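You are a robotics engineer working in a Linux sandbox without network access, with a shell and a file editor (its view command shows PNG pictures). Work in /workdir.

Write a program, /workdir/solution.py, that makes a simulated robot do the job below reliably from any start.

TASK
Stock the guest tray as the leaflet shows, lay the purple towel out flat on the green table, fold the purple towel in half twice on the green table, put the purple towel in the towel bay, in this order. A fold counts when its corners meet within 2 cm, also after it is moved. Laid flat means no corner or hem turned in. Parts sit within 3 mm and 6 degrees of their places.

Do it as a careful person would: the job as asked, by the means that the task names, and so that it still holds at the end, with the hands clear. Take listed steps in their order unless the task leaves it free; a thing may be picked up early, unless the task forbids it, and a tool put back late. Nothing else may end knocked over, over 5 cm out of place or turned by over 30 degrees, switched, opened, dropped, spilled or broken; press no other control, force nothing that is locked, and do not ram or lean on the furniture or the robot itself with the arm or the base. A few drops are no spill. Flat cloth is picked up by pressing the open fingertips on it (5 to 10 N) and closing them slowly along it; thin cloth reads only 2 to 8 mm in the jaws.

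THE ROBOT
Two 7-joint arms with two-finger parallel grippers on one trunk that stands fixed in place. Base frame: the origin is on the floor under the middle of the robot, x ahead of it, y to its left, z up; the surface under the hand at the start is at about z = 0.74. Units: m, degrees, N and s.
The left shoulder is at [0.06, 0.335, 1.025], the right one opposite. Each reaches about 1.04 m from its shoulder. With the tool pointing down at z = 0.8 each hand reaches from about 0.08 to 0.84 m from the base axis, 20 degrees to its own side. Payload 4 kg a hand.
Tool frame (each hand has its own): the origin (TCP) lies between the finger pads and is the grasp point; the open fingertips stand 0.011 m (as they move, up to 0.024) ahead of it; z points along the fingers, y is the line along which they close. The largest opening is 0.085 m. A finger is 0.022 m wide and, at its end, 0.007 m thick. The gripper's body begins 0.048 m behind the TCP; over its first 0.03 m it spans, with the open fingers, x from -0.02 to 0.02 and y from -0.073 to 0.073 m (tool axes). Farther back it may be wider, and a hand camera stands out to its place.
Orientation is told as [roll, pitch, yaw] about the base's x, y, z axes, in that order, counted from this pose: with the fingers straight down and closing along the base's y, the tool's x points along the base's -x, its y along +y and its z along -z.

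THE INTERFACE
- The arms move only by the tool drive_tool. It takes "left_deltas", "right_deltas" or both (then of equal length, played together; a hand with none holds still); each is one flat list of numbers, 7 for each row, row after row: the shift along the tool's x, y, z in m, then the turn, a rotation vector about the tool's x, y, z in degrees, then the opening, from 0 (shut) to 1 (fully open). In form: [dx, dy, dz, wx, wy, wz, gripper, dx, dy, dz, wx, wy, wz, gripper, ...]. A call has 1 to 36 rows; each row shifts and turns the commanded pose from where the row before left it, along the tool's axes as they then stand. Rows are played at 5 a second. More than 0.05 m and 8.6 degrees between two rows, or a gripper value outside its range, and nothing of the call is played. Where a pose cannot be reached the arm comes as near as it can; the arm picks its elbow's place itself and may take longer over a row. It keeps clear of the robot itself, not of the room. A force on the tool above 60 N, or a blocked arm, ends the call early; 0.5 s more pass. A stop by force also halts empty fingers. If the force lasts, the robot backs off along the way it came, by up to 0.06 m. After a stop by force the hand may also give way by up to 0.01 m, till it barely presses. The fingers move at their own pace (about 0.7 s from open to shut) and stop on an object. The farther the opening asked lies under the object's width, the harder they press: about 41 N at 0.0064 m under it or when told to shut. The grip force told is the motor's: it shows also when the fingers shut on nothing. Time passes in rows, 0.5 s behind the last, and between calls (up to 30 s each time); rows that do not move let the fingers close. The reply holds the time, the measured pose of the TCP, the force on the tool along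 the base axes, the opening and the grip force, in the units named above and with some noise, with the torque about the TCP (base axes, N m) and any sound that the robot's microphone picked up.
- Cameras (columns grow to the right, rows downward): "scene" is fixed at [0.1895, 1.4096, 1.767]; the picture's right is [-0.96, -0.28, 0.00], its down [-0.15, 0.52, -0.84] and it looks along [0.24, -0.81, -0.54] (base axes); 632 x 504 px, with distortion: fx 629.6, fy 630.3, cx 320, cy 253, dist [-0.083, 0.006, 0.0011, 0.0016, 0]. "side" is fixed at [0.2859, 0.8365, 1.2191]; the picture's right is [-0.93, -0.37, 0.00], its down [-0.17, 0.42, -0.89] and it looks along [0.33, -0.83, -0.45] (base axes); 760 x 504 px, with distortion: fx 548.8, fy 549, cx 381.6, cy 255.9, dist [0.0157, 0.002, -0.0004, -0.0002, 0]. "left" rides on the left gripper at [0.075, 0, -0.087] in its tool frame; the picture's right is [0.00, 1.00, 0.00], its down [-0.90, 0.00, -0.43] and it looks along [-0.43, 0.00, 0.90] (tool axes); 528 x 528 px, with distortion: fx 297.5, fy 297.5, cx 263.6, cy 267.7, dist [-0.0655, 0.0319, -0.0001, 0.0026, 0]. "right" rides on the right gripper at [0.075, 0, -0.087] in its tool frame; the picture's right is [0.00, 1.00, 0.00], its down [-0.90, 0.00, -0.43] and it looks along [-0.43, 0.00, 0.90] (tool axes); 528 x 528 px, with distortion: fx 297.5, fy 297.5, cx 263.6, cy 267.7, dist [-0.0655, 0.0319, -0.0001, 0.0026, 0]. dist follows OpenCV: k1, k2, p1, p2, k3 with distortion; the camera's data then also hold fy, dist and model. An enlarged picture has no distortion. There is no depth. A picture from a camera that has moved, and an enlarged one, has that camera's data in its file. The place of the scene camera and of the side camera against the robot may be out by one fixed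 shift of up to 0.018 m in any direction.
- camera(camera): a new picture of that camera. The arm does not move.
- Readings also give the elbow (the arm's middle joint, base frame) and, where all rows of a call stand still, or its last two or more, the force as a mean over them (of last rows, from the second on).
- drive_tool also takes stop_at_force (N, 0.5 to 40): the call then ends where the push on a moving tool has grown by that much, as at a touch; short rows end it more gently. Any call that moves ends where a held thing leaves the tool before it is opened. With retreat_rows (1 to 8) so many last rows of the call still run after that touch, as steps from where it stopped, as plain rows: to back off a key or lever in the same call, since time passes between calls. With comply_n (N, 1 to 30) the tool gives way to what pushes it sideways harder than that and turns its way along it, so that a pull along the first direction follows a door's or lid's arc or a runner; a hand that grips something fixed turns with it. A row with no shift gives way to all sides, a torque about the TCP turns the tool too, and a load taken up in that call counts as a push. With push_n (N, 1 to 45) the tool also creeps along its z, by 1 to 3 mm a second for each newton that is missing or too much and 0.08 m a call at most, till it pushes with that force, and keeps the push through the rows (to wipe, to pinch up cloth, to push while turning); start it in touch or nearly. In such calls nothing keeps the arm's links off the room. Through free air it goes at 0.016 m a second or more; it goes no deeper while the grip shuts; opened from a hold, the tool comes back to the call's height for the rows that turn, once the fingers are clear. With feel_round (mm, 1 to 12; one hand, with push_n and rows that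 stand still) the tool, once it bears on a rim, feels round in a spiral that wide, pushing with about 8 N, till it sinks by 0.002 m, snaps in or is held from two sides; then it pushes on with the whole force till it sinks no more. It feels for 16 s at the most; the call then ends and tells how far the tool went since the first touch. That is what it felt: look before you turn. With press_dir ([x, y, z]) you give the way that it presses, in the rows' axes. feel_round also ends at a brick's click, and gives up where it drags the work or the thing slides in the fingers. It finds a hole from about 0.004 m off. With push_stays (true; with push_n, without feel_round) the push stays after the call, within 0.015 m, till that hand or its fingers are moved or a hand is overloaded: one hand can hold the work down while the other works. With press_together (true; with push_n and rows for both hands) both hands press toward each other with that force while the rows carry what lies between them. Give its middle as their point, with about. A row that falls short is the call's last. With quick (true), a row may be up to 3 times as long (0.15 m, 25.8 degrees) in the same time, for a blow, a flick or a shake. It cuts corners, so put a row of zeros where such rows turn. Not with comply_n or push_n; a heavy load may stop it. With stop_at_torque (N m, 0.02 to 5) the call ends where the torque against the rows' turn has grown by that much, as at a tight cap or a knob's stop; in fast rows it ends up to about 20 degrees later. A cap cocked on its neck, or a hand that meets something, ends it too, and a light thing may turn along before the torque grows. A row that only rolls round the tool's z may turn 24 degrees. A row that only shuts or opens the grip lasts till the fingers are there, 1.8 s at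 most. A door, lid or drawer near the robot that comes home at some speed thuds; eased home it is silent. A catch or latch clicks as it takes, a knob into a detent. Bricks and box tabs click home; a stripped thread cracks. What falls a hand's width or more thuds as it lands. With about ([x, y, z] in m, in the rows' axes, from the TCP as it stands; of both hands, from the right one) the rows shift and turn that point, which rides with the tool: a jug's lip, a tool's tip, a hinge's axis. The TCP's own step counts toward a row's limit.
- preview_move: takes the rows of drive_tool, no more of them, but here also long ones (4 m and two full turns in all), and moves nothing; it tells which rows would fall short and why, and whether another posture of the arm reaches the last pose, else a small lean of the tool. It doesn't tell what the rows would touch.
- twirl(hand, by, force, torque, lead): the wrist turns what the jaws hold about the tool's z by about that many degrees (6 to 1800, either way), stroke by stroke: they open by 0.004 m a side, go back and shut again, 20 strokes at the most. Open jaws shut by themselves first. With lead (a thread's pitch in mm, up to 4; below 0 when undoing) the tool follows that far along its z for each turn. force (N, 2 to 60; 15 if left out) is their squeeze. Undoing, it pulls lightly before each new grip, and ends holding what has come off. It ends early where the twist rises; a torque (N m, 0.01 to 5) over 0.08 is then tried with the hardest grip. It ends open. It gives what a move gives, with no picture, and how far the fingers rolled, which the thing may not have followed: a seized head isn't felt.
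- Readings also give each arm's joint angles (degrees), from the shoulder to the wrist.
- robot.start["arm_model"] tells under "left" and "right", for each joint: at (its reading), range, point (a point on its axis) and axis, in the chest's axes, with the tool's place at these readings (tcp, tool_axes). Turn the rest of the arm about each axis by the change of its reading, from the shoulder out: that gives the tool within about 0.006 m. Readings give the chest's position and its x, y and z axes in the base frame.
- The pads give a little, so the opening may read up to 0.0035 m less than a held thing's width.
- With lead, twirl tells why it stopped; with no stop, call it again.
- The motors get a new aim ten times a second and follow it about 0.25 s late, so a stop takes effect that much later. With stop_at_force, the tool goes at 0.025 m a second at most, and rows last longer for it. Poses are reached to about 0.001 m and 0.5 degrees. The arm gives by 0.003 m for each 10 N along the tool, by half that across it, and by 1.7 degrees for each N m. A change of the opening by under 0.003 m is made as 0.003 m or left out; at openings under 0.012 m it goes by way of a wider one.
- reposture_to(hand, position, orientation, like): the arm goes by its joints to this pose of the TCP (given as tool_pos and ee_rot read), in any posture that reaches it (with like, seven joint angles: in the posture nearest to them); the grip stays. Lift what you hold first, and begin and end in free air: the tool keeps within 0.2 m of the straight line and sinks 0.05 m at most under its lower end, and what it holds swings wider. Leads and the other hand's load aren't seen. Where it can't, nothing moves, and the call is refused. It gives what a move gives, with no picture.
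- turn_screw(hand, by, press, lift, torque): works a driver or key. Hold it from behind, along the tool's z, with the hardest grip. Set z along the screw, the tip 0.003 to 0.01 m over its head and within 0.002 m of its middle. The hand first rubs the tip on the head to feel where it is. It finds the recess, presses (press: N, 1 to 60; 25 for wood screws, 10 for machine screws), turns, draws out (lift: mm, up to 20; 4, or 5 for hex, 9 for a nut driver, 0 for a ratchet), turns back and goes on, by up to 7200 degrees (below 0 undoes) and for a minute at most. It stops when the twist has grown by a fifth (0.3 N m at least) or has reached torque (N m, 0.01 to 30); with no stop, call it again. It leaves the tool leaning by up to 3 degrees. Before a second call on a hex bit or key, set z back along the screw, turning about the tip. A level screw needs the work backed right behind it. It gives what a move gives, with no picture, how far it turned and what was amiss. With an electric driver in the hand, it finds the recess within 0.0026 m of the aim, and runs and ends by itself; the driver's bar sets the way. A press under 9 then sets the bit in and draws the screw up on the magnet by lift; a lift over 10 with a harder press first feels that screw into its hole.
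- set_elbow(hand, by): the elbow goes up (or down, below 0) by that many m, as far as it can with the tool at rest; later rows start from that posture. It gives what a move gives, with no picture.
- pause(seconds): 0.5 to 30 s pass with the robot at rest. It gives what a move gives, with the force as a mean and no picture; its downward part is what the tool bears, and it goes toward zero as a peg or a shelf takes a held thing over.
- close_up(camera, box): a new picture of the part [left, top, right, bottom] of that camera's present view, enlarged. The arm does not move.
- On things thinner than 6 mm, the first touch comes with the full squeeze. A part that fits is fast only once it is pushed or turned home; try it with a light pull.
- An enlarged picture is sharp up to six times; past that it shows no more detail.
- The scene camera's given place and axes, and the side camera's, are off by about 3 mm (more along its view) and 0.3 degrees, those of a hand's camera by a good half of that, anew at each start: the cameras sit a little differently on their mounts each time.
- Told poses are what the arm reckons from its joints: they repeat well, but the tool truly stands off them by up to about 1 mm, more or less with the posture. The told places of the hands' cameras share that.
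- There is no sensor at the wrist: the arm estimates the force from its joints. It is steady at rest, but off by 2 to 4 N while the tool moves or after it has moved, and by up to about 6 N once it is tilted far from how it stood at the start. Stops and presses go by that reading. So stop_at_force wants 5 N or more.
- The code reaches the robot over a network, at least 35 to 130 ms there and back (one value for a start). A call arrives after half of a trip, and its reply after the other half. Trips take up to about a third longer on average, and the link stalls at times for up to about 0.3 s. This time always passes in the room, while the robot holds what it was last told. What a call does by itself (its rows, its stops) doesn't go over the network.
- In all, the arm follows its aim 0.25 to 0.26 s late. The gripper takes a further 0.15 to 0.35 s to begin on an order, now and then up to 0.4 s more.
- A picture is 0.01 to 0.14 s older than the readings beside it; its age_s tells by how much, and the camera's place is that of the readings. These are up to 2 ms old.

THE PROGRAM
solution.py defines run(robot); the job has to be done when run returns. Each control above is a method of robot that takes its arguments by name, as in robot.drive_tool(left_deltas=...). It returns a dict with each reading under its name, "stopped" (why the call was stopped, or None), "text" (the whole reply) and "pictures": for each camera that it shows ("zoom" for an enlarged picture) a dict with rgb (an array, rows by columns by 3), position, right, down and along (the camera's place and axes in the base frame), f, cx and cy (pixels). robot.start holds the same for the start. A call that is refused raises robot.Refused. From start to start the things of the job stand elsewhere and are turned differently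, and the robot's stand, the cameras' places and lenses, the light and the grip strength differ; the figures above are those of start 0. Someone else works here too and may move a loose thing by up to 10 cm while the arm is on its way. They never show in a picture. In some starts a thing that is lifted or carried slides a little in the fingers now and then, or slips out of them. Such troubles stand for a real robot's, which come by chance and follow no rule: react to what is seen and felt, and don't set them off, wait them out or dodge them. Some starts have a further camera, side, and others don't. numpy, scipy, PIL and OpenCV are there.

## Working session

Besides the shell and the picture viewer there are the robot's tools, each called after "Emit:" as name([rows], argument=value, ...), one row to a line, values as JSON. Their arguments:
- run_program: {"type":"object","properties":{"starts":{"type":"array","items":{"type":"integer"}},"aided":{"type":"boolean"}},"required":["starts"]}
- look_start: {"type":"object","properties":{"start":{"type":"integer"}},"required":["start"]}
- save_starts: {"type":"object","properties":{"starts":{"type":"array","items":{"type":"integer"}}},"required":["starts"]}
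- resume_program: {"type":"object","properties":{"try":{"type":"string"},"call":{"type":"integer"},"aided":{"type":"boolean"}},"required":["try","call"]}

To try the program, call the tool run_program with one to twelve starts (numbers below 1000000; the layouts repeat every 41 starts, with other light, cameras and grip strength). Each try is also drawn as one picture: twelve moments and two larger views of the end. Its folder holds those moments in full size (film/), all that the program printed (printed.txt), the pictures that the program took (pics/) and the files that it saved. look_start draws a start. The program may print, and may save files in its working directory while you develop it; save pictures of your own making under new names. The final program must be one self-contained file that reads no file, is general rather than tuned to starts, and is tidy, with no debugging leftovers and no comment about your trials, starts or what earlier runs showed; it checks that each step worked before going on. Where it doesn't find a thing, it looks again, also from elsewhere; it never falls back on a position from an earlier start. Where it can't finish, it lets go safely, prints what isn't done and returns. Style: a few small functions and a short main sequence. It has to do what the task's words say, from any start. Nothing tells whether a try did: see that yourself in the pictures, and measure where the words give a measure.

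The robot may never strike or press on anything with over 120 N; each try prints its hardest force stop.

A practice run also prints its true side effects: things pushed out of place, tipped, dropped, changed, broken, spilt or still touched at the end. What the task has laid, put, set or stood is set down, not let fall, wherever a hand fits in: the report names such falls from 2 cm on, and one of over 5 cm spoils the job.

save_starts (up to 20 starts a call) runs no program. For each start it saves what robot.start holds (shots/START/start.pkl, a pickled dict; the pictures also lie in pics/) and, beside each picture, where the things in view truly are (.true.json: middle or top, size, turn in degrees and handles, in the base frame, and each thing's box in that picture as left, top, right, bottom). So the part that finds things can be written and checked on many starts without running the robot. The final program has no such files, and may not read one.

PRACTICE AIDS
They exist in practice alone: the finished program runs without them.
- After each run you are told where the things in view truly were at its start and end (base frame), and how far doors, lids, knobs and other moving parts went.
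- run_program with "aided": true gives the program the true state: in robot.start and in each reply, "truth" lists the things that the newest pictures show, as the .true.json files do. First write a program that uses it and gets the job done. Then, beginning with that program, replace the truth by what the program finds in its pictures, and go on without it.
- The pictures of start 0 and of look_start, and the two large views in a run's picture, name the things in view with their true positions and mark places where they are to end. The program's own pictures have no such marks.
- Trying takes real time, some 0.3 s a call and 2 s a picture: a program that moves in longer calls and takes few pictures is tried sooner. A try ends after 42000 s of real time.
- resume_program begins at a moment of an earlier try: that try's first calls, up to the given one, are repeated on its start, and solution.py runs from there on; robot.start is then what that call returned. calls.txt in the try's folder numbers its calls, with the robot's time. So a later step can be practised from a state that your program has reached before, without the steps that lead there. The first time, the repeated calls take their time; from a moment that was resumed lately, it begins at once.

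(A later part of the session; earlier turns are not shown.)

```bash
cd /workdir && cat src/h_towel.py
```

```text
# ---------------------------------------------------------------- the towel

SIDE, LAYER = 0.317, 0.006
BITE = 0.05  # how far the jaws are open when they come down on an edge
OUTSIDE = 0.004  # how far outside an edge the outer finger comes down
FLAPS, SKEWS = (0.048, 0.047), (0.015, 0.004)  # left, right: how far the hem unrolls, and is led to the right
PACKET = Shape([prism(175, 100, 0, 0, 120)], [], None, 180)  # the folded towel, hanging from the jaws


@dataclass
class Outline:
    """The towel from above. Its corners run far left, near left, near right, far right."""
    corners: np.ndarray
    area: float
    rim: np.ndarray

    @property
    def middle(self):
        return self.corners.mean(0)

    @property
    def lengths(self):
        return np.linalg.norm(self.corners - np.roll(self.corners, -1, axis=0), axis=1)

    def ends(self, side):
        return self.corners[side % 4], self.corners[(side + 1) % 4]

    def outward(self, side):
        first, last = self.ends(side)
        return np.cross(unit(last - first), Z)

    def edge(self, point, outward):
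        """How far out the towel reaches on a finger's breadth, along the line through a point."""
        near = self.rim[abs((self.rim - point) @ np.cross(Z, outward)) < 0.011]
        return point + outward * ((near - point) @ outward).max()

    def shown_in(self, view, height):
        """Whether the towel still ends here, as far as the view tells."""
        inward = 0.012 * unit(self.middle - self.rim)
        inside, outside = self.rim + Z * height + inward, self.rim + Z * height - inward
        purple = view.coloured(TOWEL_COLOUR)
        agree = (sample(purple, view.project(inside)) - sample(purple, view.project(outside)))[view.sees(inside) & view.sees(outside)]
        note('shown', len(agree), round(float(agree.mean()), 2))  #dev
        return agree.sum() >= 0.6 * len(agree)

    def measures(self, depth, width, tolerance):
        """Whether it is a full rectangle of this size."""
        diagonals = np.linalg.norm(self.corners[:2] - self.corners[2:], axis=1)
        return (abs(self.lengths - (depth, width, depth, width)).max() < tolerance and np.ptp(diagonals) < 2 * tolerance
                and abs(self.area - depth * width) < tolerance * (depth + width))


LEFT, NEAR, RIGHT, FAR = range(4)


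@dataclass
class Pinch:
    """One hand's hold on an edge of the towel: the outer finger comes down beside it, the inner one on it."""
    hand: Hand
    edge: np.ndarray
    outward: np.ndarray
    sense: int  # on which side the hand's camera is
    width: float
    layers: int = 1

    def tool(self, tips, outward=None, tilt=0):
        """The pose with the shut fingertips at this point."""
        outward = self.outward if outward is None else outward
        return backed(tool_pose(tips, heading(outward) + 90 * self.sense, np.cross(Z, outward) * tilt), tip_ahead(0))

    @property
    def flap(self):
        """How much of the towel comes into the jaws."""
        return self.width - OUTSIDE

    def closing(self, width):
        """The pose at this opening with the inner finger on its spot and the outer one low over the table."""
        tilt = np.radians(5 * self.layers)
        tilt = min(tilt, 0.003 * self.layers / max(width, 0.001))
        inner = self.edge - self.outward * self.flap + Z * (0.0035 * self.layers)
        middle = inner + (self.outward * np.cos(tilt) - Z * np.sin(tilt)) * width / 2
        return backed(self.tool(middle, tilt=np.degrees(tilt)), tip_ahead(width) - tip_ahead(0))

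    @property
    def start(self):
        return self.closing(self.width)


def sharpened(corner, neighbours, rim):
    """Where the two edges meet that run from a rounded corner toward its neighbours."""
    normals, offsets = [], []
    for neighbour in neighbours:
        along = unit(neighbour - corner)
        ahead, aside = (rim - corner) @ along, (rim - corner) @ (-along[1], along[0])
        near = rim[(0.008 < ahead) & (ahead < 0.045) & (abs(aside) < 0.007)]
        if len(near) < 10:
            return corner
        normals.append(np.linalg.svd(near - near.mean(0))[2][1])
        offsets.append(normals[-1] @ near.mean(0))
    meeting = np.linalg.lstsq(normals, offsets, rcond=None)[0]
    return meeting if distance(meeting, corner) < 0.008 else corner


def trace(scene, views, height):
    """The outline, in these views, of the towel with its edges at this height."""
    steps = np.arange(-0.3, 0.3, 0.001)
    points = GRID[scene.towel].mean(0) + steps[:, None, None] * X + steps[:, None] * Y + height * Z
    patch = largest(overhead(views, [view.coloured(TOWEL_COLOUR) for view in views], points) > 0.6)
    if patch.sum() < 5000:
        raise Trouble('the towel is not to be seen')
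    patch = ndimage.binary_fill_holes(patch)
    rim = points[ndimage.binary_dilation(patch) & ~patch][:, :2]
    hull = cv2.approxPolyDP(cv2.convexHull(np.float32(rim)), 0.001, True)[:, 0]
    rough = np.array(max(itertools.combinations(hull, 4), key=lambda four: cv2.contourArea(np.array(four))), float)
    rough = np.roll(rough, -rough.sum(1).argmax(), axis=0)
    corners = [sharpened(rough[i], rough[[i - 1, i - 3]], rim) for i in range(4)]
    return Outline(np.insert(corners, 2, TABLE, axis=1), patch.sum() * 1e-6, np.insert(rim, 2, TABLE, axis=1))


def look_at_towel(scene, layers):
    """Look down on the towel with both cameras."""
    for _ in range(2):
        if not scene.towel.any():
            raise Trouble('the towel is not to be seen')
        middle = GRID[scene.towel].mean(0)
        for hand in scene.arms.hands:
            over = tool_pose(flat(middle) + (0, 0.145 * hand.side, 1.06), 90 * hand.side)
            travel(scene, hand, within_reach(hand, over), JAWS)
        scene.arms.play()
        views = [scene.look(hand) for hand in scene.arms.hands]
        scene.map_table(views)
        if scene.towel.any() and distance(GRID[scene.towel].mean(0), middle) < 0.06:
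            break
    outline = trace(scene, views, LAYER * layers)
    tnote('look', outline, views)  #dev
    return outline


def together(goals, stride=0.02):
    """Queue straight moves that the hands begin and end together."""
    rows = max(len(hand.path(hand.aim, hand.yaw, goal, stride)[0]) for hand, goal in goals.items())
    for hand, goal in goals.items():
        hand.go(goal, rows=rows)


def take(scene, pinches, outline=None):
    """Press the open fingertips down, and draw the outer finger in while the inner one holds still."""
    for pinch in pinches:
        travel(scene, pinch.hand, backed(pinch.start, 0.06), pinch.width)
    scene.arms.play()
    for pinch in pinches:
        pinch.hand.arrive()
    if outline and not outline.shown_in(scene.look(pinch.hand), LAYER * pinch.layers):
        raise Trouble('the towel is no longer where it was')
    together({pinch.hand: moved(pinch.start, 0.002 * Z) for pinch in pinches})
    scene.arms.play()
    for pinch in pinches:
        widths = pinch.width * np.clip(np.arange(13, -4, -1) / 11, 0, 1)
        offset = pinch.hand.aim @ inverse(pinch.start)
        for leading, width in zip(widths[1:], widths):
            pinch.hand.step(offset @ pinch.closing((leading + width) / 2), width)
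    scene.arms.play(push_n=7)
    tnote('pinched', [(p.hand.name, p.hand.reading('width'), p.hand.reading('force'), np.round(p.hand.aim[:3, 3], 4), round((p.edge - place(p.hand.aim, 0.024 * Z)) @ p.outward, 4), p.hand.reading('joint angles')) for p in pinches])  #dev
    if any(pinch.hand.reading('width') < min(0.0026 * pinch.layers, 0.008) for pinch in pinches):
        raise Trouble('the fingers missed the towel')


def let_go(scene, hands, *strokes):
    """Open the jaws in strokes, each a shift of the hands and an opening, and rise."""
    for hand in hands:
        for shift, width in strokes:
            start, opening = hand.aim, max(hand.opening, hand.reading('width'))
            for part in (1 / 4, 2 / 4, 3 / 4, 1, 1):
                hand.step(moved(start, shift * part), opening + (width - opening) * part)
        hand.shift(0.03 * Z, stride=0.01).shift(0.05 * Z, stride=0.025)
    scene.arms.play()
    tnote('let go')  #dev


def unroll(scene, hands, onward):
    """Let go of an edge that has been turned over: it is curled up in the jaws, and has to unroll onward."""
    let_go(scene, hands, (-0.018 * onward, 0.043), (0.045 * onward + 0.004 * Z, 0.06))


def hem_pinches(scene, outline, side, insets, width):
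    """Both hands' holds on the near or far hem, so far from its left and right end."""
    ends = sorted(outline.ends(side), key=lambda corner: -corner[1])
    along, outward = unit(ends[0] - ends[1]), outline.outward(side)
    return [Pinch(hand, outline.edge(end - along * inset * hand.side, outward), outward, hand.side * int(np.sign(outward[0])), width)
            for hand, end, inset in zip(scene.arms.hands, ends, insets)]


def flat_spot(scene):
    """The pose of the square of table where the spread towel has most room and both hands reach it."""
    free = scene.table
    for thing in (scene.tray, scene.board, scene.leaflet):
        free = free & ~np.asarray(thing.covers(GRID))
    room = np.minimum(ndimage.distance_transform_edt(free) * CELL, 0.035)
    room += 0.1 * np.minimum(ndimage.distance_transform_edt(~scene.tray.covers(GRID)) * CELL, 0.1)
    middles, best = GRID[::2, ::2].reshape(-1, 3), (-np.inf, None)
    square = np.array([turn(Z, yaw) @ (0.5, at, 0) for yaw in range(0, 360, 90) for at in np.arange(-0.5, 0.5, 0.1)]) * SIDE
    for yaw in range(-20, 21, 5):
        cells = (middles[:, None] + square @ turn(Z, yaw).T - GRID[0, 0])[..., 1::-1] / CELL
        worth = sample(np.float32(room), cells).min(1) - 1e-4 * abs(yaw) - 0.02 * middles[:, 0]
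        for hand in scene.arms.hands:
            far, near = (np.linalg.norm(flat(middles + turn(Z, yaw) @ (ahead, 0.13 * hand.side, 0) - hand.shoulder), axis=1)
                         for ahead in (0.14, -0.12))
            worth -= np.maximum(far - 0.7, 0) + np.maximum(0.29 - near, 0)
        best = max(best, (worth.max(), pose(middles[worth.argmax()], turn(Z, yaw))), key=by_score)
    note('flat spot', round(best[0], 4), show(best[1]))  #dev
    return best[1]


def draw_out(scene, outline, lift):
    """Take the near hem with both hands and draw the towel out over the table, if need be after lifting it clear."""
    spot, insets = flat_spot(scene), (0.02, 0.02) if lift else (0.06, 0.016)
    pinches = hem_pinches(scene, outline, NEAR, insets, BITE if lift else 0.047)
    take(scene, pinches)
    span = min(distance(pinches[0].edge, pinches[1].edge) + 0.01, SIDE - sum(insets) - 0.004)
    hanging = SIDE - BITE

    def carry(back, height, stride):
        tips = [(SIDE / 2 - back, (insets[1] - insets[0] + span * hand.side) / 2, height) for hand in scene.arms.hands]
        together({pinch.hand: within_reach(pinch.hand, pinch.tool(place(spot, tip), -spot[:3, 0], 90 * max(height - 0.03, 0)))
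                  for pinch, tip in zip(pinches, tips)}, stride)

    together({pinch.hand: moved(pinch.hand.aim, 0.02 * Z) for pinch in pinches}, 0.01)
    if lift:
        carry(SIDE / 2 - place(inverse(spot), outline.middle)[0], hanging + 0.03, 0.025)
        carry(-0.015, hanging + 0.03, 0.025)
        carry(-0.015, hanging + 0.01, 0.025)
        carry(hanging - 0.025, 0.03, 0.02)
    carry(hanging, 0.03, 0.012)
    carry(hanging, 0.015, 0.012)
    scene.arms.play()
    tnote('laid')  #dev
    let_go(scene, scene.arms.hands, (0 * Z, 0.05))


def lay_flat(scene):
    """Draw the towel out till it lies flat, and tell its outline."""
    for attempt in range(5):
        outline = look_at_towel(scene, 1)
        if outline.measures(SIDE, SIDE, 0.018):
            return outline
        draw_out(scene, outline, lift=attempt > 0)
    raise Trouble('the towel does not lie flat')


def turn_over(scene, pinches, targets, height):
    """Carry the pinched edge in an arc, till the fingertips stand over the targets at this height."""
    starts = [place(pinch.hand.aim, tip_ahead(0) * Z) for pinch in pinches]
    for angle in np.linspace(0, np.pi, 17)[1:]:
        part, rise = (1 - np.cos(angle)) / 2, Z * (0.105 * np.sin(angle) + height)
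        together({pinch.hand: pinch.tool(start + ((target - start) * part + rise) * angle / np.pi)
                  for pinch, start, target in zip(pinches, starts, targets)}, 0.04)
    scene.arms.play()
    tnote('turned')  #dev


def fold_toward(scene):
    """The first fold, once the towel lies flat: both hands lay the far hem on the near one.

    The upper layer goes a little to the right, since it gains on the lower one in the second fold.
    """
    outline = lay_flat(scene)
    pinches = hem_pinches(scene, outline, FAR, (0.016, 0.016), BITE)
    take(scene, pinches, outline)
    onward = outline.outward(NEAR)
    right = np.cross(Z, onward)
    targets = [corner - onward * flap + right * (0.016 * hand.side + skew)
               for hand, corner, flap, skew in zip(scene.arms.hands, outline.ends(NEAR), FLAPS, SKEWS)]
    turn_over(scene, pinches, targets, 0.022)
    unroll(scene, scene.arms.hands, onward)


def ease(obstacles, pinch, tools):
    """How well a hand gets to these poses: clear of everything, and well within its reach."""
    if not all(pinch.hand.reaches(tool) for tool in tools):
        return -np.inf
    points = hand_points(round(1000 * pinch.width))
    gap = min(min(obstacles.gaps(place(tool, points))[1:], default=1) for tool in tools)
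    _, spans, _, _, windings = zip(*map(pinch.hand.posture, tools))
    return min(gap, 0.02) - 0.1 * max(max(spans) - 0.66, 0) - 1e-4 * max(np.abs(windings).max() - 120, 0)


def step_aside(scene, hand):
    park(scene, next(other for other in scene.arms.hands if other is not hand))


def fold_across(scene):
    """The second fold: one hand lays the left end on the right one, so that the near corners meet."""
    outline = look_at_towel(scene, 2)
    if not outline.measures(SIDE / 2, SIDE, 0.03):
        raise Trouble('the towel is not folded in half')
    left, right = outline.ends(NEAR)
    outward = unit(left - right)
    edge = outline.edge(np.mean(outline.ends(LEFT), axis=0), outward)
    target = edge - outward * ((2 * edge - left - right) @ outward - 0.045)
    options = [Pinch(hand, edge, outward, sense, BITE, 2) for hand in scene.arms.hands for sense in (1, -1)]
    obstacles = Obstacles(scene)
    pinch = max(options, key=lambda option: ease(obstacles, option, [option.start, option.tool(target + 0.03 * Z)]))
    step_aside(scene, pinch.hand)
    take(scene, [pinch], outline)
    turn_over(scene, [pinch], [target], 0.034)
    unroll(scene, [pinch.hand], -outward)


def laying(pinch, outline, tips, outward, lean=0 * Z):
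    """The poses in which the hanging part of the folded towel is laid down, till the fingertips are over a point."""
    hanging = (pinch.edge - outline.edge(pinch.edge, -pinch.outward)) @ pinch.outward - pinch.flap
    way = [(-hanging, hanging + 0.05), (-hanging, hanging + 0.02), (-0.03, 0.045), (0, 0.02)]
    yaw, lean = heading(outward) + 90 * pinch.sense, 10 * np.cross(Z, outward) + lean
    return [backed(tool_pose(tips + outward * ahead + Z * height, yaw, lean), tip_ahead(0)) for ahead, height in way]


def plan_stowing(scene, outline):
    """The best hold on the folded towel's open end, the way it then points in the bay, and the poses that lay it there."""
    hand, obstacles = scene.arms.right, Obstacles(scene)
    outward = unit(np.mean(outline.ends(RIGHT), axis=0) - np.mean(outline.ends(LEFT), axis=0))
    edge = outline.edge(outline.middle + 0.01 * outline.outward(NEAR), outward)
    inward = np.cross(Z, unit(flat(hand.shoulder - scene.bay[:3, 3])))
    options = []
    for sense, quarter, lean in itertools.product((1, -1), range(4), (0, 8, 16, 24)):
        pinch = Pinch(hand, edge, outward, sense, 0.078, 4)
        tips = (edge - outward * (pinch.flap - 0.008) - outline.middle) @ turn(Z, heading(outward))
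        laid = scene.bay @ pose(rotation=turn(Z, 90 * quarter))
        way = laying(pinch, outline, place(laid, tips), laid[:3, 0], lean * inward)
        turning = abs(hand.unwound(way[0]) - hand.unwound(pinch.start))
        options.append((ease(obstacles, pinch, [pinch.start, *way]) - 2e-5 * turning - 2e-4 * lean, pinch, laid[:3, 0], way))
    note('stow options', [round(o[0], 4) for o in options])  #dev
    return max(options, key=by_score)[1:]


def look_into_bay(scene):
    """Look down on the bay, find the tray again, and return the view."""
    hand, middle = scene.arms.right, scene.bay[:3, 3]
    outward = unit(flat(middle - hand.shoulder))
    travel(scene, hand, within_reach(hand, tool_pose(middle + 0.28 * Z, heading(outward))), JAWS).arrive()
    view = scene.look(hand)
    sight_tray(scene, view, BAY, 0.3)
    return view


def stow(scene):
    """Take the folded towel by its open end, which keeps the layers together, and lay it into the bay spine first."""
    hand = scene.arms.right
    look_into_bay(scene)
    outline = look_at_towel(scene, 4)
    if not outline.measures(SIDE / 2, SIDE / 2, 0.035):
        raise Trouble('the towel is not folded in half twice')
    pinch, onward, way = plan_stowing(scene, outline)
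    step_aside(scene, hand)
    take(scene, [pinch], outline)
    for tool in laying(pinch, outline, pinch.edge - pinch.outward * pinch.flap, pinch.outward)[::-1]:
        hand.go(tool, stride=0.018)
    hand.play()
    tnote('lifted')  #dev
    hand.load, hand.held, scene.towel = Thing('towel', PACKET), np.eye(4), np.zeros_like(scene.towel)
    travel(scene, hand, way[0]).play()
    tnote('over')  #dev
    for tool in way[1:]:
        hand.go(tool, stride=0.015)
    hand.play()
    tnote('in')  #dev
    hand.load = None
    let_go(scene, [hand], (0.025 * onward + 0.005 * Z, 0.06))
    note('bay', show(scene.bay), 'outward', np.round(onward, 2))  #dev


def check_stowed(scene):
    """Look whether the towel lies within the bay's walls."""
    view = look_into_bay(scene)
    scene.map_table([view])
    outline = trace(scene, [view], 0.02)
    tnote('stowed', outline, [view])  #dev
    note('in bay', mm(place(inverse(scene.bay), outline.rim).min(0)), mm(place(inverse(scene.bay), outline.rim).max(0)))  #dev
    if abs(place(inverse(scene.bay), outline.rim)).max() > 0.104:
        raise Trouble('the towel does not lie within the bay')
```

```bash
cd /workdir && grep -n "" runs/036_start7/log.txt | sed -n '1,400p' | grep -v "   step\|   exp\|elbow\|   ->" | cut -c1-220 | sed -n '75,260p'
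```

```text
84:[95 169 479] relay toothbrush box left 0.37 [460. -96. 740.] yaw 135.0 tilt 0.0 grip [  0.    0.  149.4] yaw 180.0 tilt 180.0
85:[99 181 505] close toothbrush box 0.88 [687.  274.9 749. ] yaw 90.9 tilt 1.6
86:[99 181 505]   level 0.89 [686.6 271.3 747. ] yaw 90.3 tilt 0.0 TRUE err [ 0.5 -0.6  0. ] yaw -91.0 tilt 0 z 0.827
87:[102 186 517] grip toothbrush box 0.018 0.0175 19.3 [ 0.3 -0.3 -0.6] r[-0.1  0.5  0.3] [9.2, 51.0, 10.4, 54.7, -8.9, 75.1, 89.7]
88:[104 194 543] in hand toothbrush box 0.8 [ 0.3 -0.1  0. ] r[0.1 0.1 0. ] | slid 0.83 [-0.3 -0.2  2.3] r[0.  0.9 0.1]
90:[106 197 554] set down 0.0 [-0.8, 0.3, 0.8]
91:[108 203 567] seat toothbrush box 1.42 grip [  0.    5.9 148.5] yaw 90.0 tilt 165.0
92:[110 211 586] close toothbrush box 0.91 [459.2 -95.5 740.1] yaw 135.3 tilt 0.1
93:[110 211 586]   level 0.91 [459.3 -95.2 740. ] yaw 135.3 tilt 0.0 TRUE err [ 0.3 -0.2  0. ] yaw -45.0 tilt 0 z 0.82
94:[113 216 597] grip toothbrush box 0.024 0.0235 20.1 [-0.1 -0.6 -0.2] r[ 0.   0.1 -0.2] [27.3, 22.7, 0.5, 113.2, -9.5, 30.3, -153.7]
95:[115 224 624] in hand toothbrush box 0.89 [ 2.3 -0.  -0.4] r[-0.2  0.2  0. ] | slid 0.91 [ 1.9 -0.1  1.2] r[0.1 0.9 0. ]
97:[115 224 624] tray 0.92 [ 641.2 -507.9  740.1] yaw -82.8 tilt 0.0 moved [-2, 3]
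98:[117 226 630] in hand toothbrush box 0.89 [-0.2  0.2  0.2] r[-0.1  0.   0. ] | slid 0.9 [-0.5 -0.   2.1] r[0.1 0.8 0. ]
100:[117 226 630] tray 0.93 [ 641.1 -508.3  740.3] yaw -82.8 tilt 0.0 moved [-1, -5]
103:[120 230 642] lowered toothbrush box 21.6 [ -5.5  -0.1 -20.8] r[ 0.   0.1 -0.1] [-0.1, -1.2, -0.2] [-10.8, 57.0, 16.6, 41.0, -21.4, 70.1, -149.2]
104:[122 231 647] in hand toothbrush box 0.9 [-0.2  0.4  0.1] r[-0.   0.3 -0. ] | slid 0.91 [-0.5  0.1  1.9] r[0.2 1.  0. ]
106:[122 231 647] tray 0.93 [ 641.  -507.9  740.4] yaw -82.8 tilt 0.0 moved [-2, 4]
109:[125 235 660] lowered toothbrush box 21.7 [ -6.8  -0.3 -20.6] r[ 0.2 -0.2  0.2] [0.4, -0.4, 0.9] [-10.6, 56.4, 16.7, 42.4, -21.6, 68.9, -149.3]
110:[127 236 666] in hand toothbrush box 0.9 [-0.1 -0.3  0.1] r[0.1 0.4 0. ] | slid 0.9 [-0.2 -0.5  1. ] r[ 0.2  0.8 -0. ]
112:[127 236 666] tray 0.92 [ 641.2 -508.2  739.9] yaw -82.8 tilt 0.0 moved [0, -3]
115:[130 240 679] lowered toothbrush box 20.9 [ -5.2  -0.5 -20.2] r[-0.1  0.2 -0.2] [1.3, 0.4, -0.1] [-10.9, 56.1, 16.5, 42.9, -21.8, 68.8, -148.4]
116:[132 242 685] in hand toothbrush box 0.9 [ 0.1  0.  -0. ] r[ 0.  0. -0.] | slid 0.91 [-0.  -0.   0.3] r[ 0.1  0.1 -0. ]
118:[132 242 685] tray 0.92 [ 641.3 -507.6  740.2] yaw -82.8 tilt 0.0 moved [1, 7]
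121:[135 248 706] lowered toothbrush box 0.1 [ 0.2 -0.3 -0.1] r[ 0.1  0.2 -0.1] [-0.8, -0.2, -0.5] [-10.6, 56.9, 16.4, 45.1, -22.2, 65.8, -147.9]
122:[140 253 723] check toothbrush box 0.84 [-11, -1, 6] 0.2 one view [-6, 0, 2] 0.2 TRUE err [-1.3 -0.7  0.6] yaw -83.0 tilt 0 z 0.825
123:[141 253 725] relay toothbrush box left 0.22 [460. -96. 740.] yaw 135.0 tilt 0.0 grip [  0.    0.  149.4] yaw 180.0 tilt 180.0
124:[143 256 732] close toothbrush box 0.87 [687.6 330.5 747.9] yaw 89.5 tilt 0.2
125:[143 256 732]   level 0.86 [687.3 331.4 747. ] yaw 89.4 tilt 0.0 TRUE err [ 0.2 -0.6  0. ] yaw -91.0 tilt 0 z 0.827
126:[146 262 742] grip toothbrush box 0.018 0.0175 19.4 [ 0.1  0.  -0.2] r[-0.2  0.  -0.1] [-1.5, 50.8, -3.1, 54.9, 2.5, 74.5, 89.4]
127:[148 270 765] in hand toothbrush box 0.77 [1.2 0.1 0. ] r[ 0.1 -0.6  0. ] | slid 0.86 [-0.6 -0.2  4.8] r[0.1 0.7 0. ]
129:[148 270 765] SLID
130:[150 273 775] set down -2.6 [0.2, 0.9, -0.2]
131:[152 279 787] seat toothbrush box 3.45 grip [  0.    5.9 148.5] yaw 90.0 tilt 165.0
132:[154 282 794] close toothbrush box 0.91 [459.4 -97.4 740.1] yaw 134.8 tilt 0.3
133:[154 282 794]   level 0.91 [459.9 -96.6 740. ] yaw 134.8 tilt 0.0 TRUE err [-0.1  0.4  0. ] yaw -45.0 tilt 0 z 0.82
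134:[157 288 806] grip toothbrush box 0.024 0.0235 19.6 [ 0.3 -0.7 -0.5] r[ 0.2 -0.1 -0.1] [29.9, 22.4, 4.1, 113.6, -12.2, 30.2, -151.6]
135:[160 298 838] in hand toothbrush box 0.83 [ 1.8 -0.2 -0.5] r[-0.1 -0.4 -0. ] | slid 0.91 [1.3 0.2 2.9] r[-0.   0.8 -0. ]
137:[160 298 838] tray 0.92 [ 641.2 -508.1  740.2] yaw -82.8 tilt 0.0 moved [-2, -6]
138:[162 300 847] in hand toothbrush box 0.81 [-0.1  0.2  0. ] r[-0.1 -0.1  0. ] | slid 0.91 [-0.5  0.4  3.3] r[ 0.   1.2 -0. ]
140:[162 300 847] SLID
141:[162 300 847] tray 0.91 [ 641.  -508.   740.6] yaw -82.8 tilt 0.0 moved [-2, 1]
144:[165 304 863] lowered toothbrush box 20.8 [ -6.    1.5 -19.9] r[-0.2  0.1  0.1] [-0.4, 1.0, -0.4] [-16.1, 62.2, 21.3, 29.7, -27.8, 76.8, -145.4]
145:[167 306 871] in hand toothbrush box 0.9 [0.  0.2 0. ] r[-0.1 -0.1 -0. ] | slid 0.9 [-0.1  0.1  1.1] r[-0.1  0.4  0. ]
147:[167 306 871] tray 0.91 [ 640.9 -507.9  740.2] yaw -82.8 tilt 0.0 moved [-4, 1]
150:[170 311 885] lowered toothbrush box 20.4 [ -7.2  -0.6 -19.2] r[ 0.2 -0.4 -0. ] [0.1, 0.6, -0.2] [-15.6, 61.2, 21.3, 32.2, -27.6, 74.8, -144.7]
151:[172 312 891] in hand toothbrush box 0.9 [ 0.8  0.1 -0.2] r[-0. -0. -0.] | slid 0.9 [ 0.6 -0.   1.4] r[-0.   0.6 -0. ]
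153:[172 312 891] tray 0.91 [ 641.  -507.9  740.3] yaw -82.7 tilt 0.0 moved [-1, -1]
156:[175 316 905] lowered toothbrush box 21.3 [ -5.    0.5 -20.7] r[-0.3  0.2  0.1] [-0.1, 0.5, 1.1] [-16.2, 62.2, 21.2, 29.8, -27.7, 76.9, -145.3]
157:[177 318 911] in hand toothbrush box 0.91 [-0.5 -0.1  0.2] r[-0.   0.1  0. ] | slid 0.91 [-0.5 -0.1  0.5] r[-0.   0.4  0. ]
159:[177 318 911] tray 0.92 [ 641.  -508.   740.3] yaw -82.7 tilt 0.0 moved [-1, -1]
162:[180 322 927] lowered toothbrush box 21.0 [ -4.9   0.  -20.4] r[ 0.2  0.3 -0. ] [0.3, -0.3, 0.8] [-15.6, 61.7, 21.4, 30.9, -27.4, 76.0, -145.2]
163:[182 323 933] in hand toothbrush box 0.91 [ 0.7  0.1 -0.2] r[-0.1  0.2  0. ] | slid 0.91 [0.6 0.1 0.3] r[-0.   0.5  0. ]
165:[182 323 933] tray 0.91 [ 641.  -508.2  740.4] yaw -82.8 tilt 0.0 moved [-1, -2]
168:[185 327 949] lowered toothbrush box 21.0 [ -6.2  -0.5 -20.1] r[ 0.1 -0.  -0. ] [0.8, 1.6, 0.3] [-15.7, 61.5, 21.2, 31.6, -27.5, 75.2, -144.8]
169:[187 328 955] in hand toothbrush box 0.91 [ 0.1 -0.1  0. ] r[0.  0.1 0. ] | slid 0.91 [-0.2 -0.1  0.8] r[ 0.1  0.3 -0. ]
171:[187 328 955] tray 0.91 [ 641.1 -508.   740.2] yaw -82.8 tilt 0.0 moved [-1, 1]
174:[190 335 976] lowered toothbrush box -0.1 [ 0.3 -0.1 -0. ] r[ 0.1  0.1 -0. ] [-0.1, 0.2, 1.0] [-15.4, 61.7, 20.9, 35.0, -27.7, 71.8, -143.7]
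175:[195 339 993] check toothbrush box 0.87 [0, -6, -5] 0.5 one view [-1, -7, -2] 0.2 TRUE err [ 0.1 -0.1 -0.5] yaw -83.0 tilt 0 z 0.825
176:[196 339 995] update soap dish 0.87 [411.5 220.6 745.9] yaw 162.0 tilt 7.7
177:[196 339 996] relay soap dish left 0.76 [ 468. -136.  740.] yaw 165.0 tilt 0.0 grip [ 0.   0.  23.1] yaw 90.0 tilt 180.0
178:[198 343 1003] close soap dish 0.92 [412.5 222.6 745.2] yaw 164.2 tilt 8.8
179:[198 343 1003]   level 0.85 [411.  223.4 740. ] yaw 165.2 tilt 0.0 TRUE err [-0.   0.4 -6. ] yaw 164.0 tilt 9 z 0.755
180:[200 347 1015] close soap dish 0.9 [412.8 222.7 745.1] yaw 163.9 tilt 9.1
181:[200 347 1015]   level 0.8 [410.8 222.3 740. ] yaw 163.3 tilt 0.0 TRUE err [-0.2 -0.7 -6. ] yaw 164.0 tilt 9 z 0.755
182:[203 353 1028] grip soap dish 0.05 0.05 16.8 [ 0.6 -0.5 -0.5] r[-0.2  0.1 -0.3] [21.0, 37.2, 3.4, 114.6, 0.1, 34.5, -3.0]
183:[205 358 1047] in hand soap dish 0.81 [ 0.1  0.  -0.1] r[ 0.  -0.9  0. ] | slid 0.81 [ 0.4  0.  -0.7] r[ 0.1 -0.8  0.3]
185:[207 362 1058] set down -1.8 [-1.7, -0.3, -0.3]
186:[209 369 1071] seat soap dish 4.36 grip [ 0.   3.5 24. ] yaw 90.0 tilt 165.0
187:[211 372 1079] close soap dish 0.86 [ 468.5 -136.5  739.3] yaw 164.8 tilt 1.0
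188:[211 372 1079]   level 0.85 [ 468.4 -136.8  740. ] yaw 165.0 tilt 0.0 TRUE err [ 0.4 -0.8 -0. ] yaw 165.0 tilt 0 z 0.749
189:[214 378 1091] grip soap dish 0.074 0.074 17.2 [-0.3 -0.7 -1.1] r[-0.3 -0.1  0.2] [10.5, 40.3, -7.5, 114.5, -25.3, 19.6, -97.6]
190:[216 383 1109] in hand soap dish 0.61 [ 2.3 -1.4 -0.7] r[ 0.  -0.5 -0. ] | slid 0.86 [0.5 0.2 3.8] r[-0.   0.7  0. ]
192:[216 383 1109] SLID
193:[216 383 1109] tray 0.89 [ 641.1 -507.5  740.4] yaw -82.7 tilt 0.0 moved [-1, 5]
194:[218 385 1114] in hand soap dish 0.87 [-0.2  0.   0.1] r[-0.  -0.1 -0. ] | slid 0.87 [ 0.   0.  -0.2] r[0. 0. 0.]
196:[218 385 1114] tray 0.89 [ 641.1 -507.9  740.8] yaw -82.7 tilt 0.0 moved [-3, -4]
199:[221 389 1128] lowered soap dish -1.1 [-0.1  0.8  1.2] r[-0.1 -0.  -0.1] [0.7, 1.0, 1.7] [-1.6, 51.8, 20.3, 80.0, -34.4, 39.6, -135.2]
200:[226 393 1139] check soap dish 0.89 [-2, 6, -17] 0.3 one view [-3, 6, -18] 0.3 TRUE err [-0.2 -0.3 -0.7] yaw 97.0 tilt 0 z 0.769
201:[227 393 1141] update soap 0.93 [532.4 213.9 746.4] yaw 90.0 tilt 3.1
202:[227 393 1142] relay soap left 0.15 [460. -96. 740.] yaw 90.0 tilt 0.0 grip [ 0.   0.  33.1] yaw 90.0 tilt 180.0
203:[231 406 1170] close soap 0.98 [531.2 213.6 745.2] yaw 89.5 tilt 0.6
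204:[231 406 1170]   level 0.97 [530.3 213.6 747. ] yaw 89.4 tilt 0.0 TRUE err [ 0.3 -0.4 -0. ] yaw -91.0 tilt 0 z 0.759
205:[234 412 1183] grip soap 0.062 0.062 17.8 [-0.2 -0.4 -1.5] r[0.2 0.  0.3] [-10.6, 50.5, -40.3, 96.9, 41.5, 48.6, 132.8]
206:[236 418 1205] in hand soap 0.96 [-0.2 -0.1  0. ] r[0.  0.2 0. ] | slid 0.98 [-1.6 -0.   1.8] r[-0.1 -1.6 -0. ]
208:[238 421 1217] set down -0.0 [-0.5, -0.9, -1.3]
209:[240 427 1230] seat soap 3.57 grip [ 0.   0.  33.1] yaw -90.0 tilt 180.0
210:[242 431 1241] close soap 0.97 [459.3 -95.4 737.8] yaw 89.9 tilt 4.3
211:[242 431 1241]   level 0.97 [460.8 -95.6 740. ] yaw 90.4 tilt 0.0 TRUE err [ 0.8  0.4 -0. ] yaw -90.0 tilt 0 z 0.752
212:[245 437 1255] grip soap 0.062 0.062 17.3 [ 0.   0.3 -0.4] r[-0.2 -0.3  0.1] [24.6, 42.5, -8.5, 101.8, 9.6, 36.7, -38.3]
213:[247 443 1276] in hand soap 0.9 [-0.5  0.1  0. ] r[-0.   0.1 -0. ] | slid 0.91 [-0.6  0.2  0.8] r[ 0.1  1.3 -0.1]
215:[247 443 1276] tray 0.91 [ 642.7 -507.6  740.2] yaw -82.8 tilt 0.0 moved [9, 2]
216:[249 444 1282] in hand soap 0.92 [0.2 0.3 0. ] r[-0.1  0.1  0. ] | slid 0.92 [0.2 0.2 0.5] r[ 0.1  1.8 -0. ]
218:[249 444 1282] tray 0.9 [ 642.5 -507.7  739.9] yaw -82.9 tilt 0.0 moved [-1, -1]
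221:[252 450 1302] lowered soap 0.1 [ 0.7 -0.2 -0.1] r[-0.2  0.1 -0.2] [1.3, 0.6, 0.8] [-14.0, 60.9, -11.0, 53.3, 10.7, 67.0, 11.7]
222:[257 454 1315] check soap 0.93 [71, 41, 111] 0.3 one view [94, 12, 170] 0.9 TRUE err [ 6.8  4.2 11.1] yaw -83.0 tilt 0 z 0.776
223:[257 454 1315] Trouble: Trouble('the soap does not sit in its place')
224:[268 468 1356] update tray 0.92 [ 641.5 -507.2  740.2] yaw -82.8 tilt 0.1
225:[268 468 1357] update board 0.89 [566.7 258.1 738.1] yaw 89.4 tilt 0.1
226:[268 468 1357] update soap 0.83 [ 697.4 -437.5  774.9] yaw 99.4 tilt 2.8
227:[268 468 1357] update shampoo 0.77 [681.6 196.2 748.5] yaw -2.8 tilt 1.0
228:[268 468 1357] update body wash 0.86 [610.4 198.2 748.7] yaw -9.2 tilt 0.1
229:[269 468 1363] seat soap 3.66 grip [ 0.   0.  33.1] yaw -90.0 tilt 180.0
230:[271 474 1375] close soap 0.93 [ 704.  -438.4  775.9] yaw 97.9 tilt 5.9
231:[271 474 1375]   level 0.74 [ 690.9 -447.2  740. ] yaw 97.4 tilt 0.0 TRUE err [-10.1  -5.2 -24. ] yaw -83.0 tilt 0 z 0.776
232:[275 481 1391] Trouble: Trouble('the fingers missed the soap')
233:[286 494 1425] update tray 0.92 [ 641.7 -507.2  739.8] yaw -82.9 tilt 0.1
234:[286 494 1425] update board 0.89 [566.3 258.  737.7] yaw 89.4 tilt 0.1
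235:[286 494 1425] update soap 0.85 [ 689.3 -439.5  777.2] yaw 97.7 tilt 20.4
236:[286 494 1426] update shampoo 0.74 [677.6 198.1 748. ] yaw -1.8 tilt 2.2
237:[286 494 1426] update body wash 0.78 [610.8 197.6 747.7] yaw -9.6 tilt 0.0
238:[287 494 1431] relay soap right 1.12 [460. -96. 740.] yaw 75.0 tilt 0.0 grip [ 0.   4.2 33.7] yaw -90.0 tilt 165.0
239:[289 501 1443] close soap 0.86 [ 698.6 -440.2  777.5] yaw 97.3 tilt 34.1
240:[289 501 1443]   level 0.41 [ 693.2 -446.4  740. ] yaw 98.2 tilt 0.0 TRUE err [ -7.8  -4.4 -24. ] yaw -83.0 tilt 0 z 0.776
241:[293 508 1465] Trouble: Trouble('the fingers missed the soap')
242:[304 521 1506] update tray 0.92 [ 641.7 -507.   740. ] yaw -82.8 tilt 0.0
243:[304 521 1506] update board 0.89 [566.5 257.8 738. ] yaw 89.4 tilt 0.1
244:[304 521 1506] update soap 0.87 [ 694.3 -438.5  770.6] yaw 97.6 tilt 20.2
245:[304 521 1506] update shampoo 0.76 [681.5 196.7 748.3] yaw -1.6 tilt 1.0
246:[304 521 1506] update body wash 0.76 [610.9 197.4 747.7] yaw -11.4 tilt 0.1
247:[305 521 1512] relay soap right 1.73 [ 468. -132.  740.] yaw 75.0 tilt 0.0 grip [ 0.   4.2 33.7] yaw -90.0 tilt 165.0
248:[307 527 1524] close soap 0.73 [ 697.4 -437.1  769.9] yaw 94.9 tilt 27.8
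249:[307 527 1524]   level 0.27 [ 691.3 -444.4  740. ] yaw 97.0 tilt 0.0 TRUE err [ -8.7  -5.4 -24. ] yaw -83.0 tilt 0 z 0.776
250:[307 527 1524] Trouble: Trouble('the soap lies otherwise than it seemed')
251:[318 542 1562] update tray 0.93 [ 641.6 -507.   740.3] yaw -82.8 tilt 0.1
252:[318 542 1562] update board 0.9 [566.4 257.7 738. ] yaw 89.3 tilt 0.1
253:[318 542 1562] update soap 0.88 [ 694.3 -438.9  769.6] yaw 96.4 tilt 21.0
254:[318 542 1562] update shampoo 0.77 [680.9 196.9 748.1] yaw -4.3 tilt 0.5
255:[318 542 1563] update body wash 0.71 [610.6 197.9 748.2] yaw -10.4 tilt 0.4
256:[319 542 1568] relay soap right 2.11 [ 468. -132.  740.] yaw 75.0 tilt 0.0 grip [ 0.   4.2 33.7] yaw -90.0 tilt 165.0
257:[321 548 1578] close soap 0.71 [ 698.1 -436.4  769.6] yaw 93.7 tilt 24.6
258:[321 548 1578]   level 0.23 [ 710.8 -431.1  740. ] yaw 96.2 tilt 0.0 TRUE err [ 10.8   7.9 -24. ] yaw -83.0 tilt 0 z 0.776
259:[321 548 1578] Trouble: Trouble('the soap lies otherwise than it seemed')
260:[332 562 1614] update tray 0.92 [ 641.9 -507.7  739.7] yaw -82.8 tilt 0.0
261:[332 562 1614] update board 0.89 [566.7 258.2 737.9] yaw 89.4 tilt 0.1
262:[332 562 1614] update soap 0.87 [ 694.1 -439.6  770.8] yaw 94.6 tilt 22.3
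263:[332 562 1614] update shampoo 0.77 [680.4 196.8 748.2] yaw -5.6 tilt 0.3
264:[332 562 1615] update body wash 0.87 [610.6 198.2 748.5] yaw -12.1 tilt 0.3
265:[333 562 1619] relay soap right 2.35 [460. -96. 740.] yaw 75.0 tilt 0.0 grip [ 0.   4.2 33.7] yaw -90.0 tilt 165.0
266:[335 569 1630] close soap 0.67 [ 695.3 -437.   771.9] yaw 94.1 tilt 35.0
267:[335 569 1630]   level 0.23 [ 709.  -432.3  740. ] yaw 94.4 tilt 0.0 TRUE err [  9.    6.7 -24. ] yaw -83.0 tilt 0 z 0.776
268:[338 575 1644] grip soap 0.062 0.0633 17.5 [-0.5 -0.1 -0.4] r[-0.   0.1 -0. ] [-17.1, 67.6, -20.8, 39.3, 15.7, 80.6, 8.8]
269:[340 582 1667] in hand soap 0.6 [2.2 1.9 1.6] r[-0.1  0.   0.1] | slid 0.88 [0.  1.2 9.7] r[-0.6  9.9  0.8]
271:[340 582 1667] SLID
272:[342 584 1675] set down 5.8 [1.5, 0.1, 1.3]
273:[343 586 1679] seat soap 3.36 grip [ 0.   0.  33.1] yaw -90.0 tilt 180.0
274:[345 588 1684] close soap 0.97 [453.1 -92.6 738. ] yaw 78.0 tilt 4.3
275:[345 588 1685]   level 0.97 [454.5 -93.  740. ] yaw 78.2 tilt 0.0 TRUE err [ 0.5  0.  -0. ] yaw -102.0 tilt 0 z 0.752
276:[348 594 1697] grip soap 0.062 0.062 17.0 [ 0.2  0.6 -0.5] r[-0.2  0.4 -0.4] [22.1, 42.6, -13.6, 103.0, 16.3, 36.3, -56.9]
277:[350 600 1716] in hand soap 0.9 [-0.2  0.1  0. ] r[-0.   0.1  0. ] | slid 0.92 [ 0.3 -0.1  0.4] r[ 0.2  3.2 -0.1]
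279:[350 600 1716] tray 0.91 [ 642.9 -507.4  740.2] yaw -82.8 tilt 0.1 moved [10, 3]
280:[352 602 1721] in hand soap 0.91 [-0.1 -0.   0. ] r[-0.1  0.1  0. ] | slid 0.92 [ 0.1 -0.2  0.4] r[ 0.2  2.1 -0.1]
282:[352 602 1721] tray 0.91 [ 642.4 -507.2  740.1] yaw -82.9 tilt 0.0 moved [-3, 2]
285:[355 607 1738] lowered soap 0.3 [ 0.7  0.2 -0.3] r[-0.2  0.1  0. ] [1.0, 0.2, 2.3] [-17.7, 61.5, -20.2, 54.1, 19.3, 66.8, 7.0]
286:[360 611 1751] check soap 0.92 [-19, 6, -10] 0.4 one view [88, 28, 155] 0.9 TRUE err [-1.2  0.1 -1. ] yaw -83.0 tilt 0 z 0.776
287:[361 611 1754] relay shampoo left 0.03 [460. -96. 740.] yaw 0.0 tilt 0.0 grip [ 0.   0.  72.4] yaw -135.0 tilt 180.0
288:[364 619 1771] close shampoo 0.88 [680.2 196.4 748. ] yaw -4.4 tilt 0.3
289:[364 619 1771]   level 0.87 [680.2 196.6 747. ] yaw -4.1 tilt 0.0 TRUE err [ 0.2 -0.4  0. ] yaw -91.0 tilt 0 z 0.79
290:[367 625 1785] grip shampoo 0.03 0.0295 18.3 [-0.4 -0.5 -0.7] r[ 0.2 -0.  -0.1] [-2.5, 61.2, -37.3, 57.7, 34.2, 70.4, 110.2]
291:[369 631 1805] in hand shampoo 0.85 [0.6 0.  0. ] r[-0.2 -0.1  0. ] | slid 0.86 [0.4 0.1 0.6] r[-0.3  0.   0. ]
293:[371 635 1817] set down 0.1 [-0.3, 0.2, -0.1]
294:[375 648 1847] close shampoo 0.85 [460.7 -97.1 740. ] yaw 1.7 tilt 0.2
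295:[375 648 1847]   level 0.86 [460.7 -96.8 740. ] yaw 1.9 tilt 0.0 TRUE err [-0.3  0.2  0. ] yaw -85.0 tilt 0 z 0.783
296:[375 648 1847] label [460.7 -96.8 740. ] yaw -85.0 tilt 0.0 TRUE err [-0.3  0.2  0. ] yaw -85.0 tilt 0 z 0.783
297:[375 648 1848] seat shampoo 1.81 grip [ 0.   0.  72.4] yaw -90.0 tilt 180.0
300:[379 661 1880] close shampoo 0.88 [459.8 -96.5 740.1] yaw -82.9 tilt 0.1
301:[379 661 1880]   level 0.88 [459.9 -96.4 740. ] yaw -82.8 tilt 0.0 TRUE err [-1.1  0.7  0. ] yaw -85.0 tilt 0 z 0.783
302:[382 666 1894] grip shampoo 0.03 0.0293 17.9 [-0.7  1.2  0.1] r[ 0.2  0.3 -0. ] [17.9, 39.7, -18.9, 100.1, 17.6, 43.5, 139.3]
303:[383 673 1915] stopped: the right hand fell short ['right hand out of reach, approached as far as the arm can: row 26 (row 26: joint 7 at its end (1 is at the shoulder); short by 0.019 m and 0.0 degrees)']
304:[383 673 1915] Trouble: Trouble('the right hand fell short')
305:[384 674 1919] stopped: the right hand fell short ['right hand out of reach, approached as far as the arm can: row 2 (row 2: joint 7 at its end (1 is at the shoulder); short by 0.009 m and 0.0 degrees)']
306:[396 688 1961] update tray 0.91 [ 642.1 -506.4  740.3] yaw -82.8 tilt 0.1
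307:[396 688 1961] update board 0.91 [566.6 257.9 737.8] yaw 89.4 tilt 0.1
308:[396 688 1962] update body wash 0.8 [610.8 197.8 748. ] yaw -11.4 tilt 0.1
309:[396 688 1963] update shampoo 0.62 [ 698.9 -496.7  833.9] yaw -1.8 tilt 178.3
310:[397 688 1969] relay shampoo right 8.4 [464. -69. 755.] yaw 0.0 tilt 90.0 grip [-3.8 14.  19.6] yaw -75.0 tilt 45.0
313:[400 698 1985] close shampoo 0.72 [ 701.  -493.5  838.3] yaw -6.0 tilt 174.5
314:[400 698 1985]   level 0.68 [ 703.6 -488.1  826. ] yaw -5.7 tilt 180.0 TRUE err [  4.6   9.9 -26. ] yaw -83.0 tilt 0 z 0.809
315:[403 704 1996] grip shampoo 0.03 0.0293 16.9 [-0.2 -0.3  0.7] r[ 0.3 -0.5  0. ] [-36.2, 73.4, -9.7, 39.8, -33.5, 82.7, 114.7]
316:[405 711 2019] in hand shampoo 0.53 [-3.3 -0.9  2. ] r[0.1 0.  0.1] | slid 0.9 [-4.6 -0.1  3. ] r[0.1 3.  0.1]
318:[405 711 2019] SLID
319:[407 715 2030] set down -0.2 [2.3, -2.0, 1.0]
320:[408 716 2034] relay shampoo left 4.5 [448.  92. 740.] yaw 60.0 tilt 0.0 grip [-18.2   0.   51.7] yaw -0.0 tilt 105.0
321:[411 724 2052] close shampoo 0.68 [461.1 -58.4 750.2] yaw -96.4 tilt 83.9
322:[411 724 2052]   level 0.57 [460.5 -54.8 755. ] yaw -106.7 tilt 90.0 TRUE err [  0.8 -11.8  -0. ] yaw 1.0 tilt 90 z 0.755
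323:[414 730 2063] grip shampoo 0.03 0.0295 17.2 [0.  0.2 0.1] r[ 0.3 -0.4 -0. ] [44.3, 60.4, -14.5, 61.1, 19.8, 68.2, 27.7]
324:[416 736 2084] in hand shampoo 0.44 [ 0.2 -0.  -1.4] r[-0.  -0.2 -0. ] | slid 0.55 [-3.3  0.9  2.6] r[0.  7.4 0.1]
```

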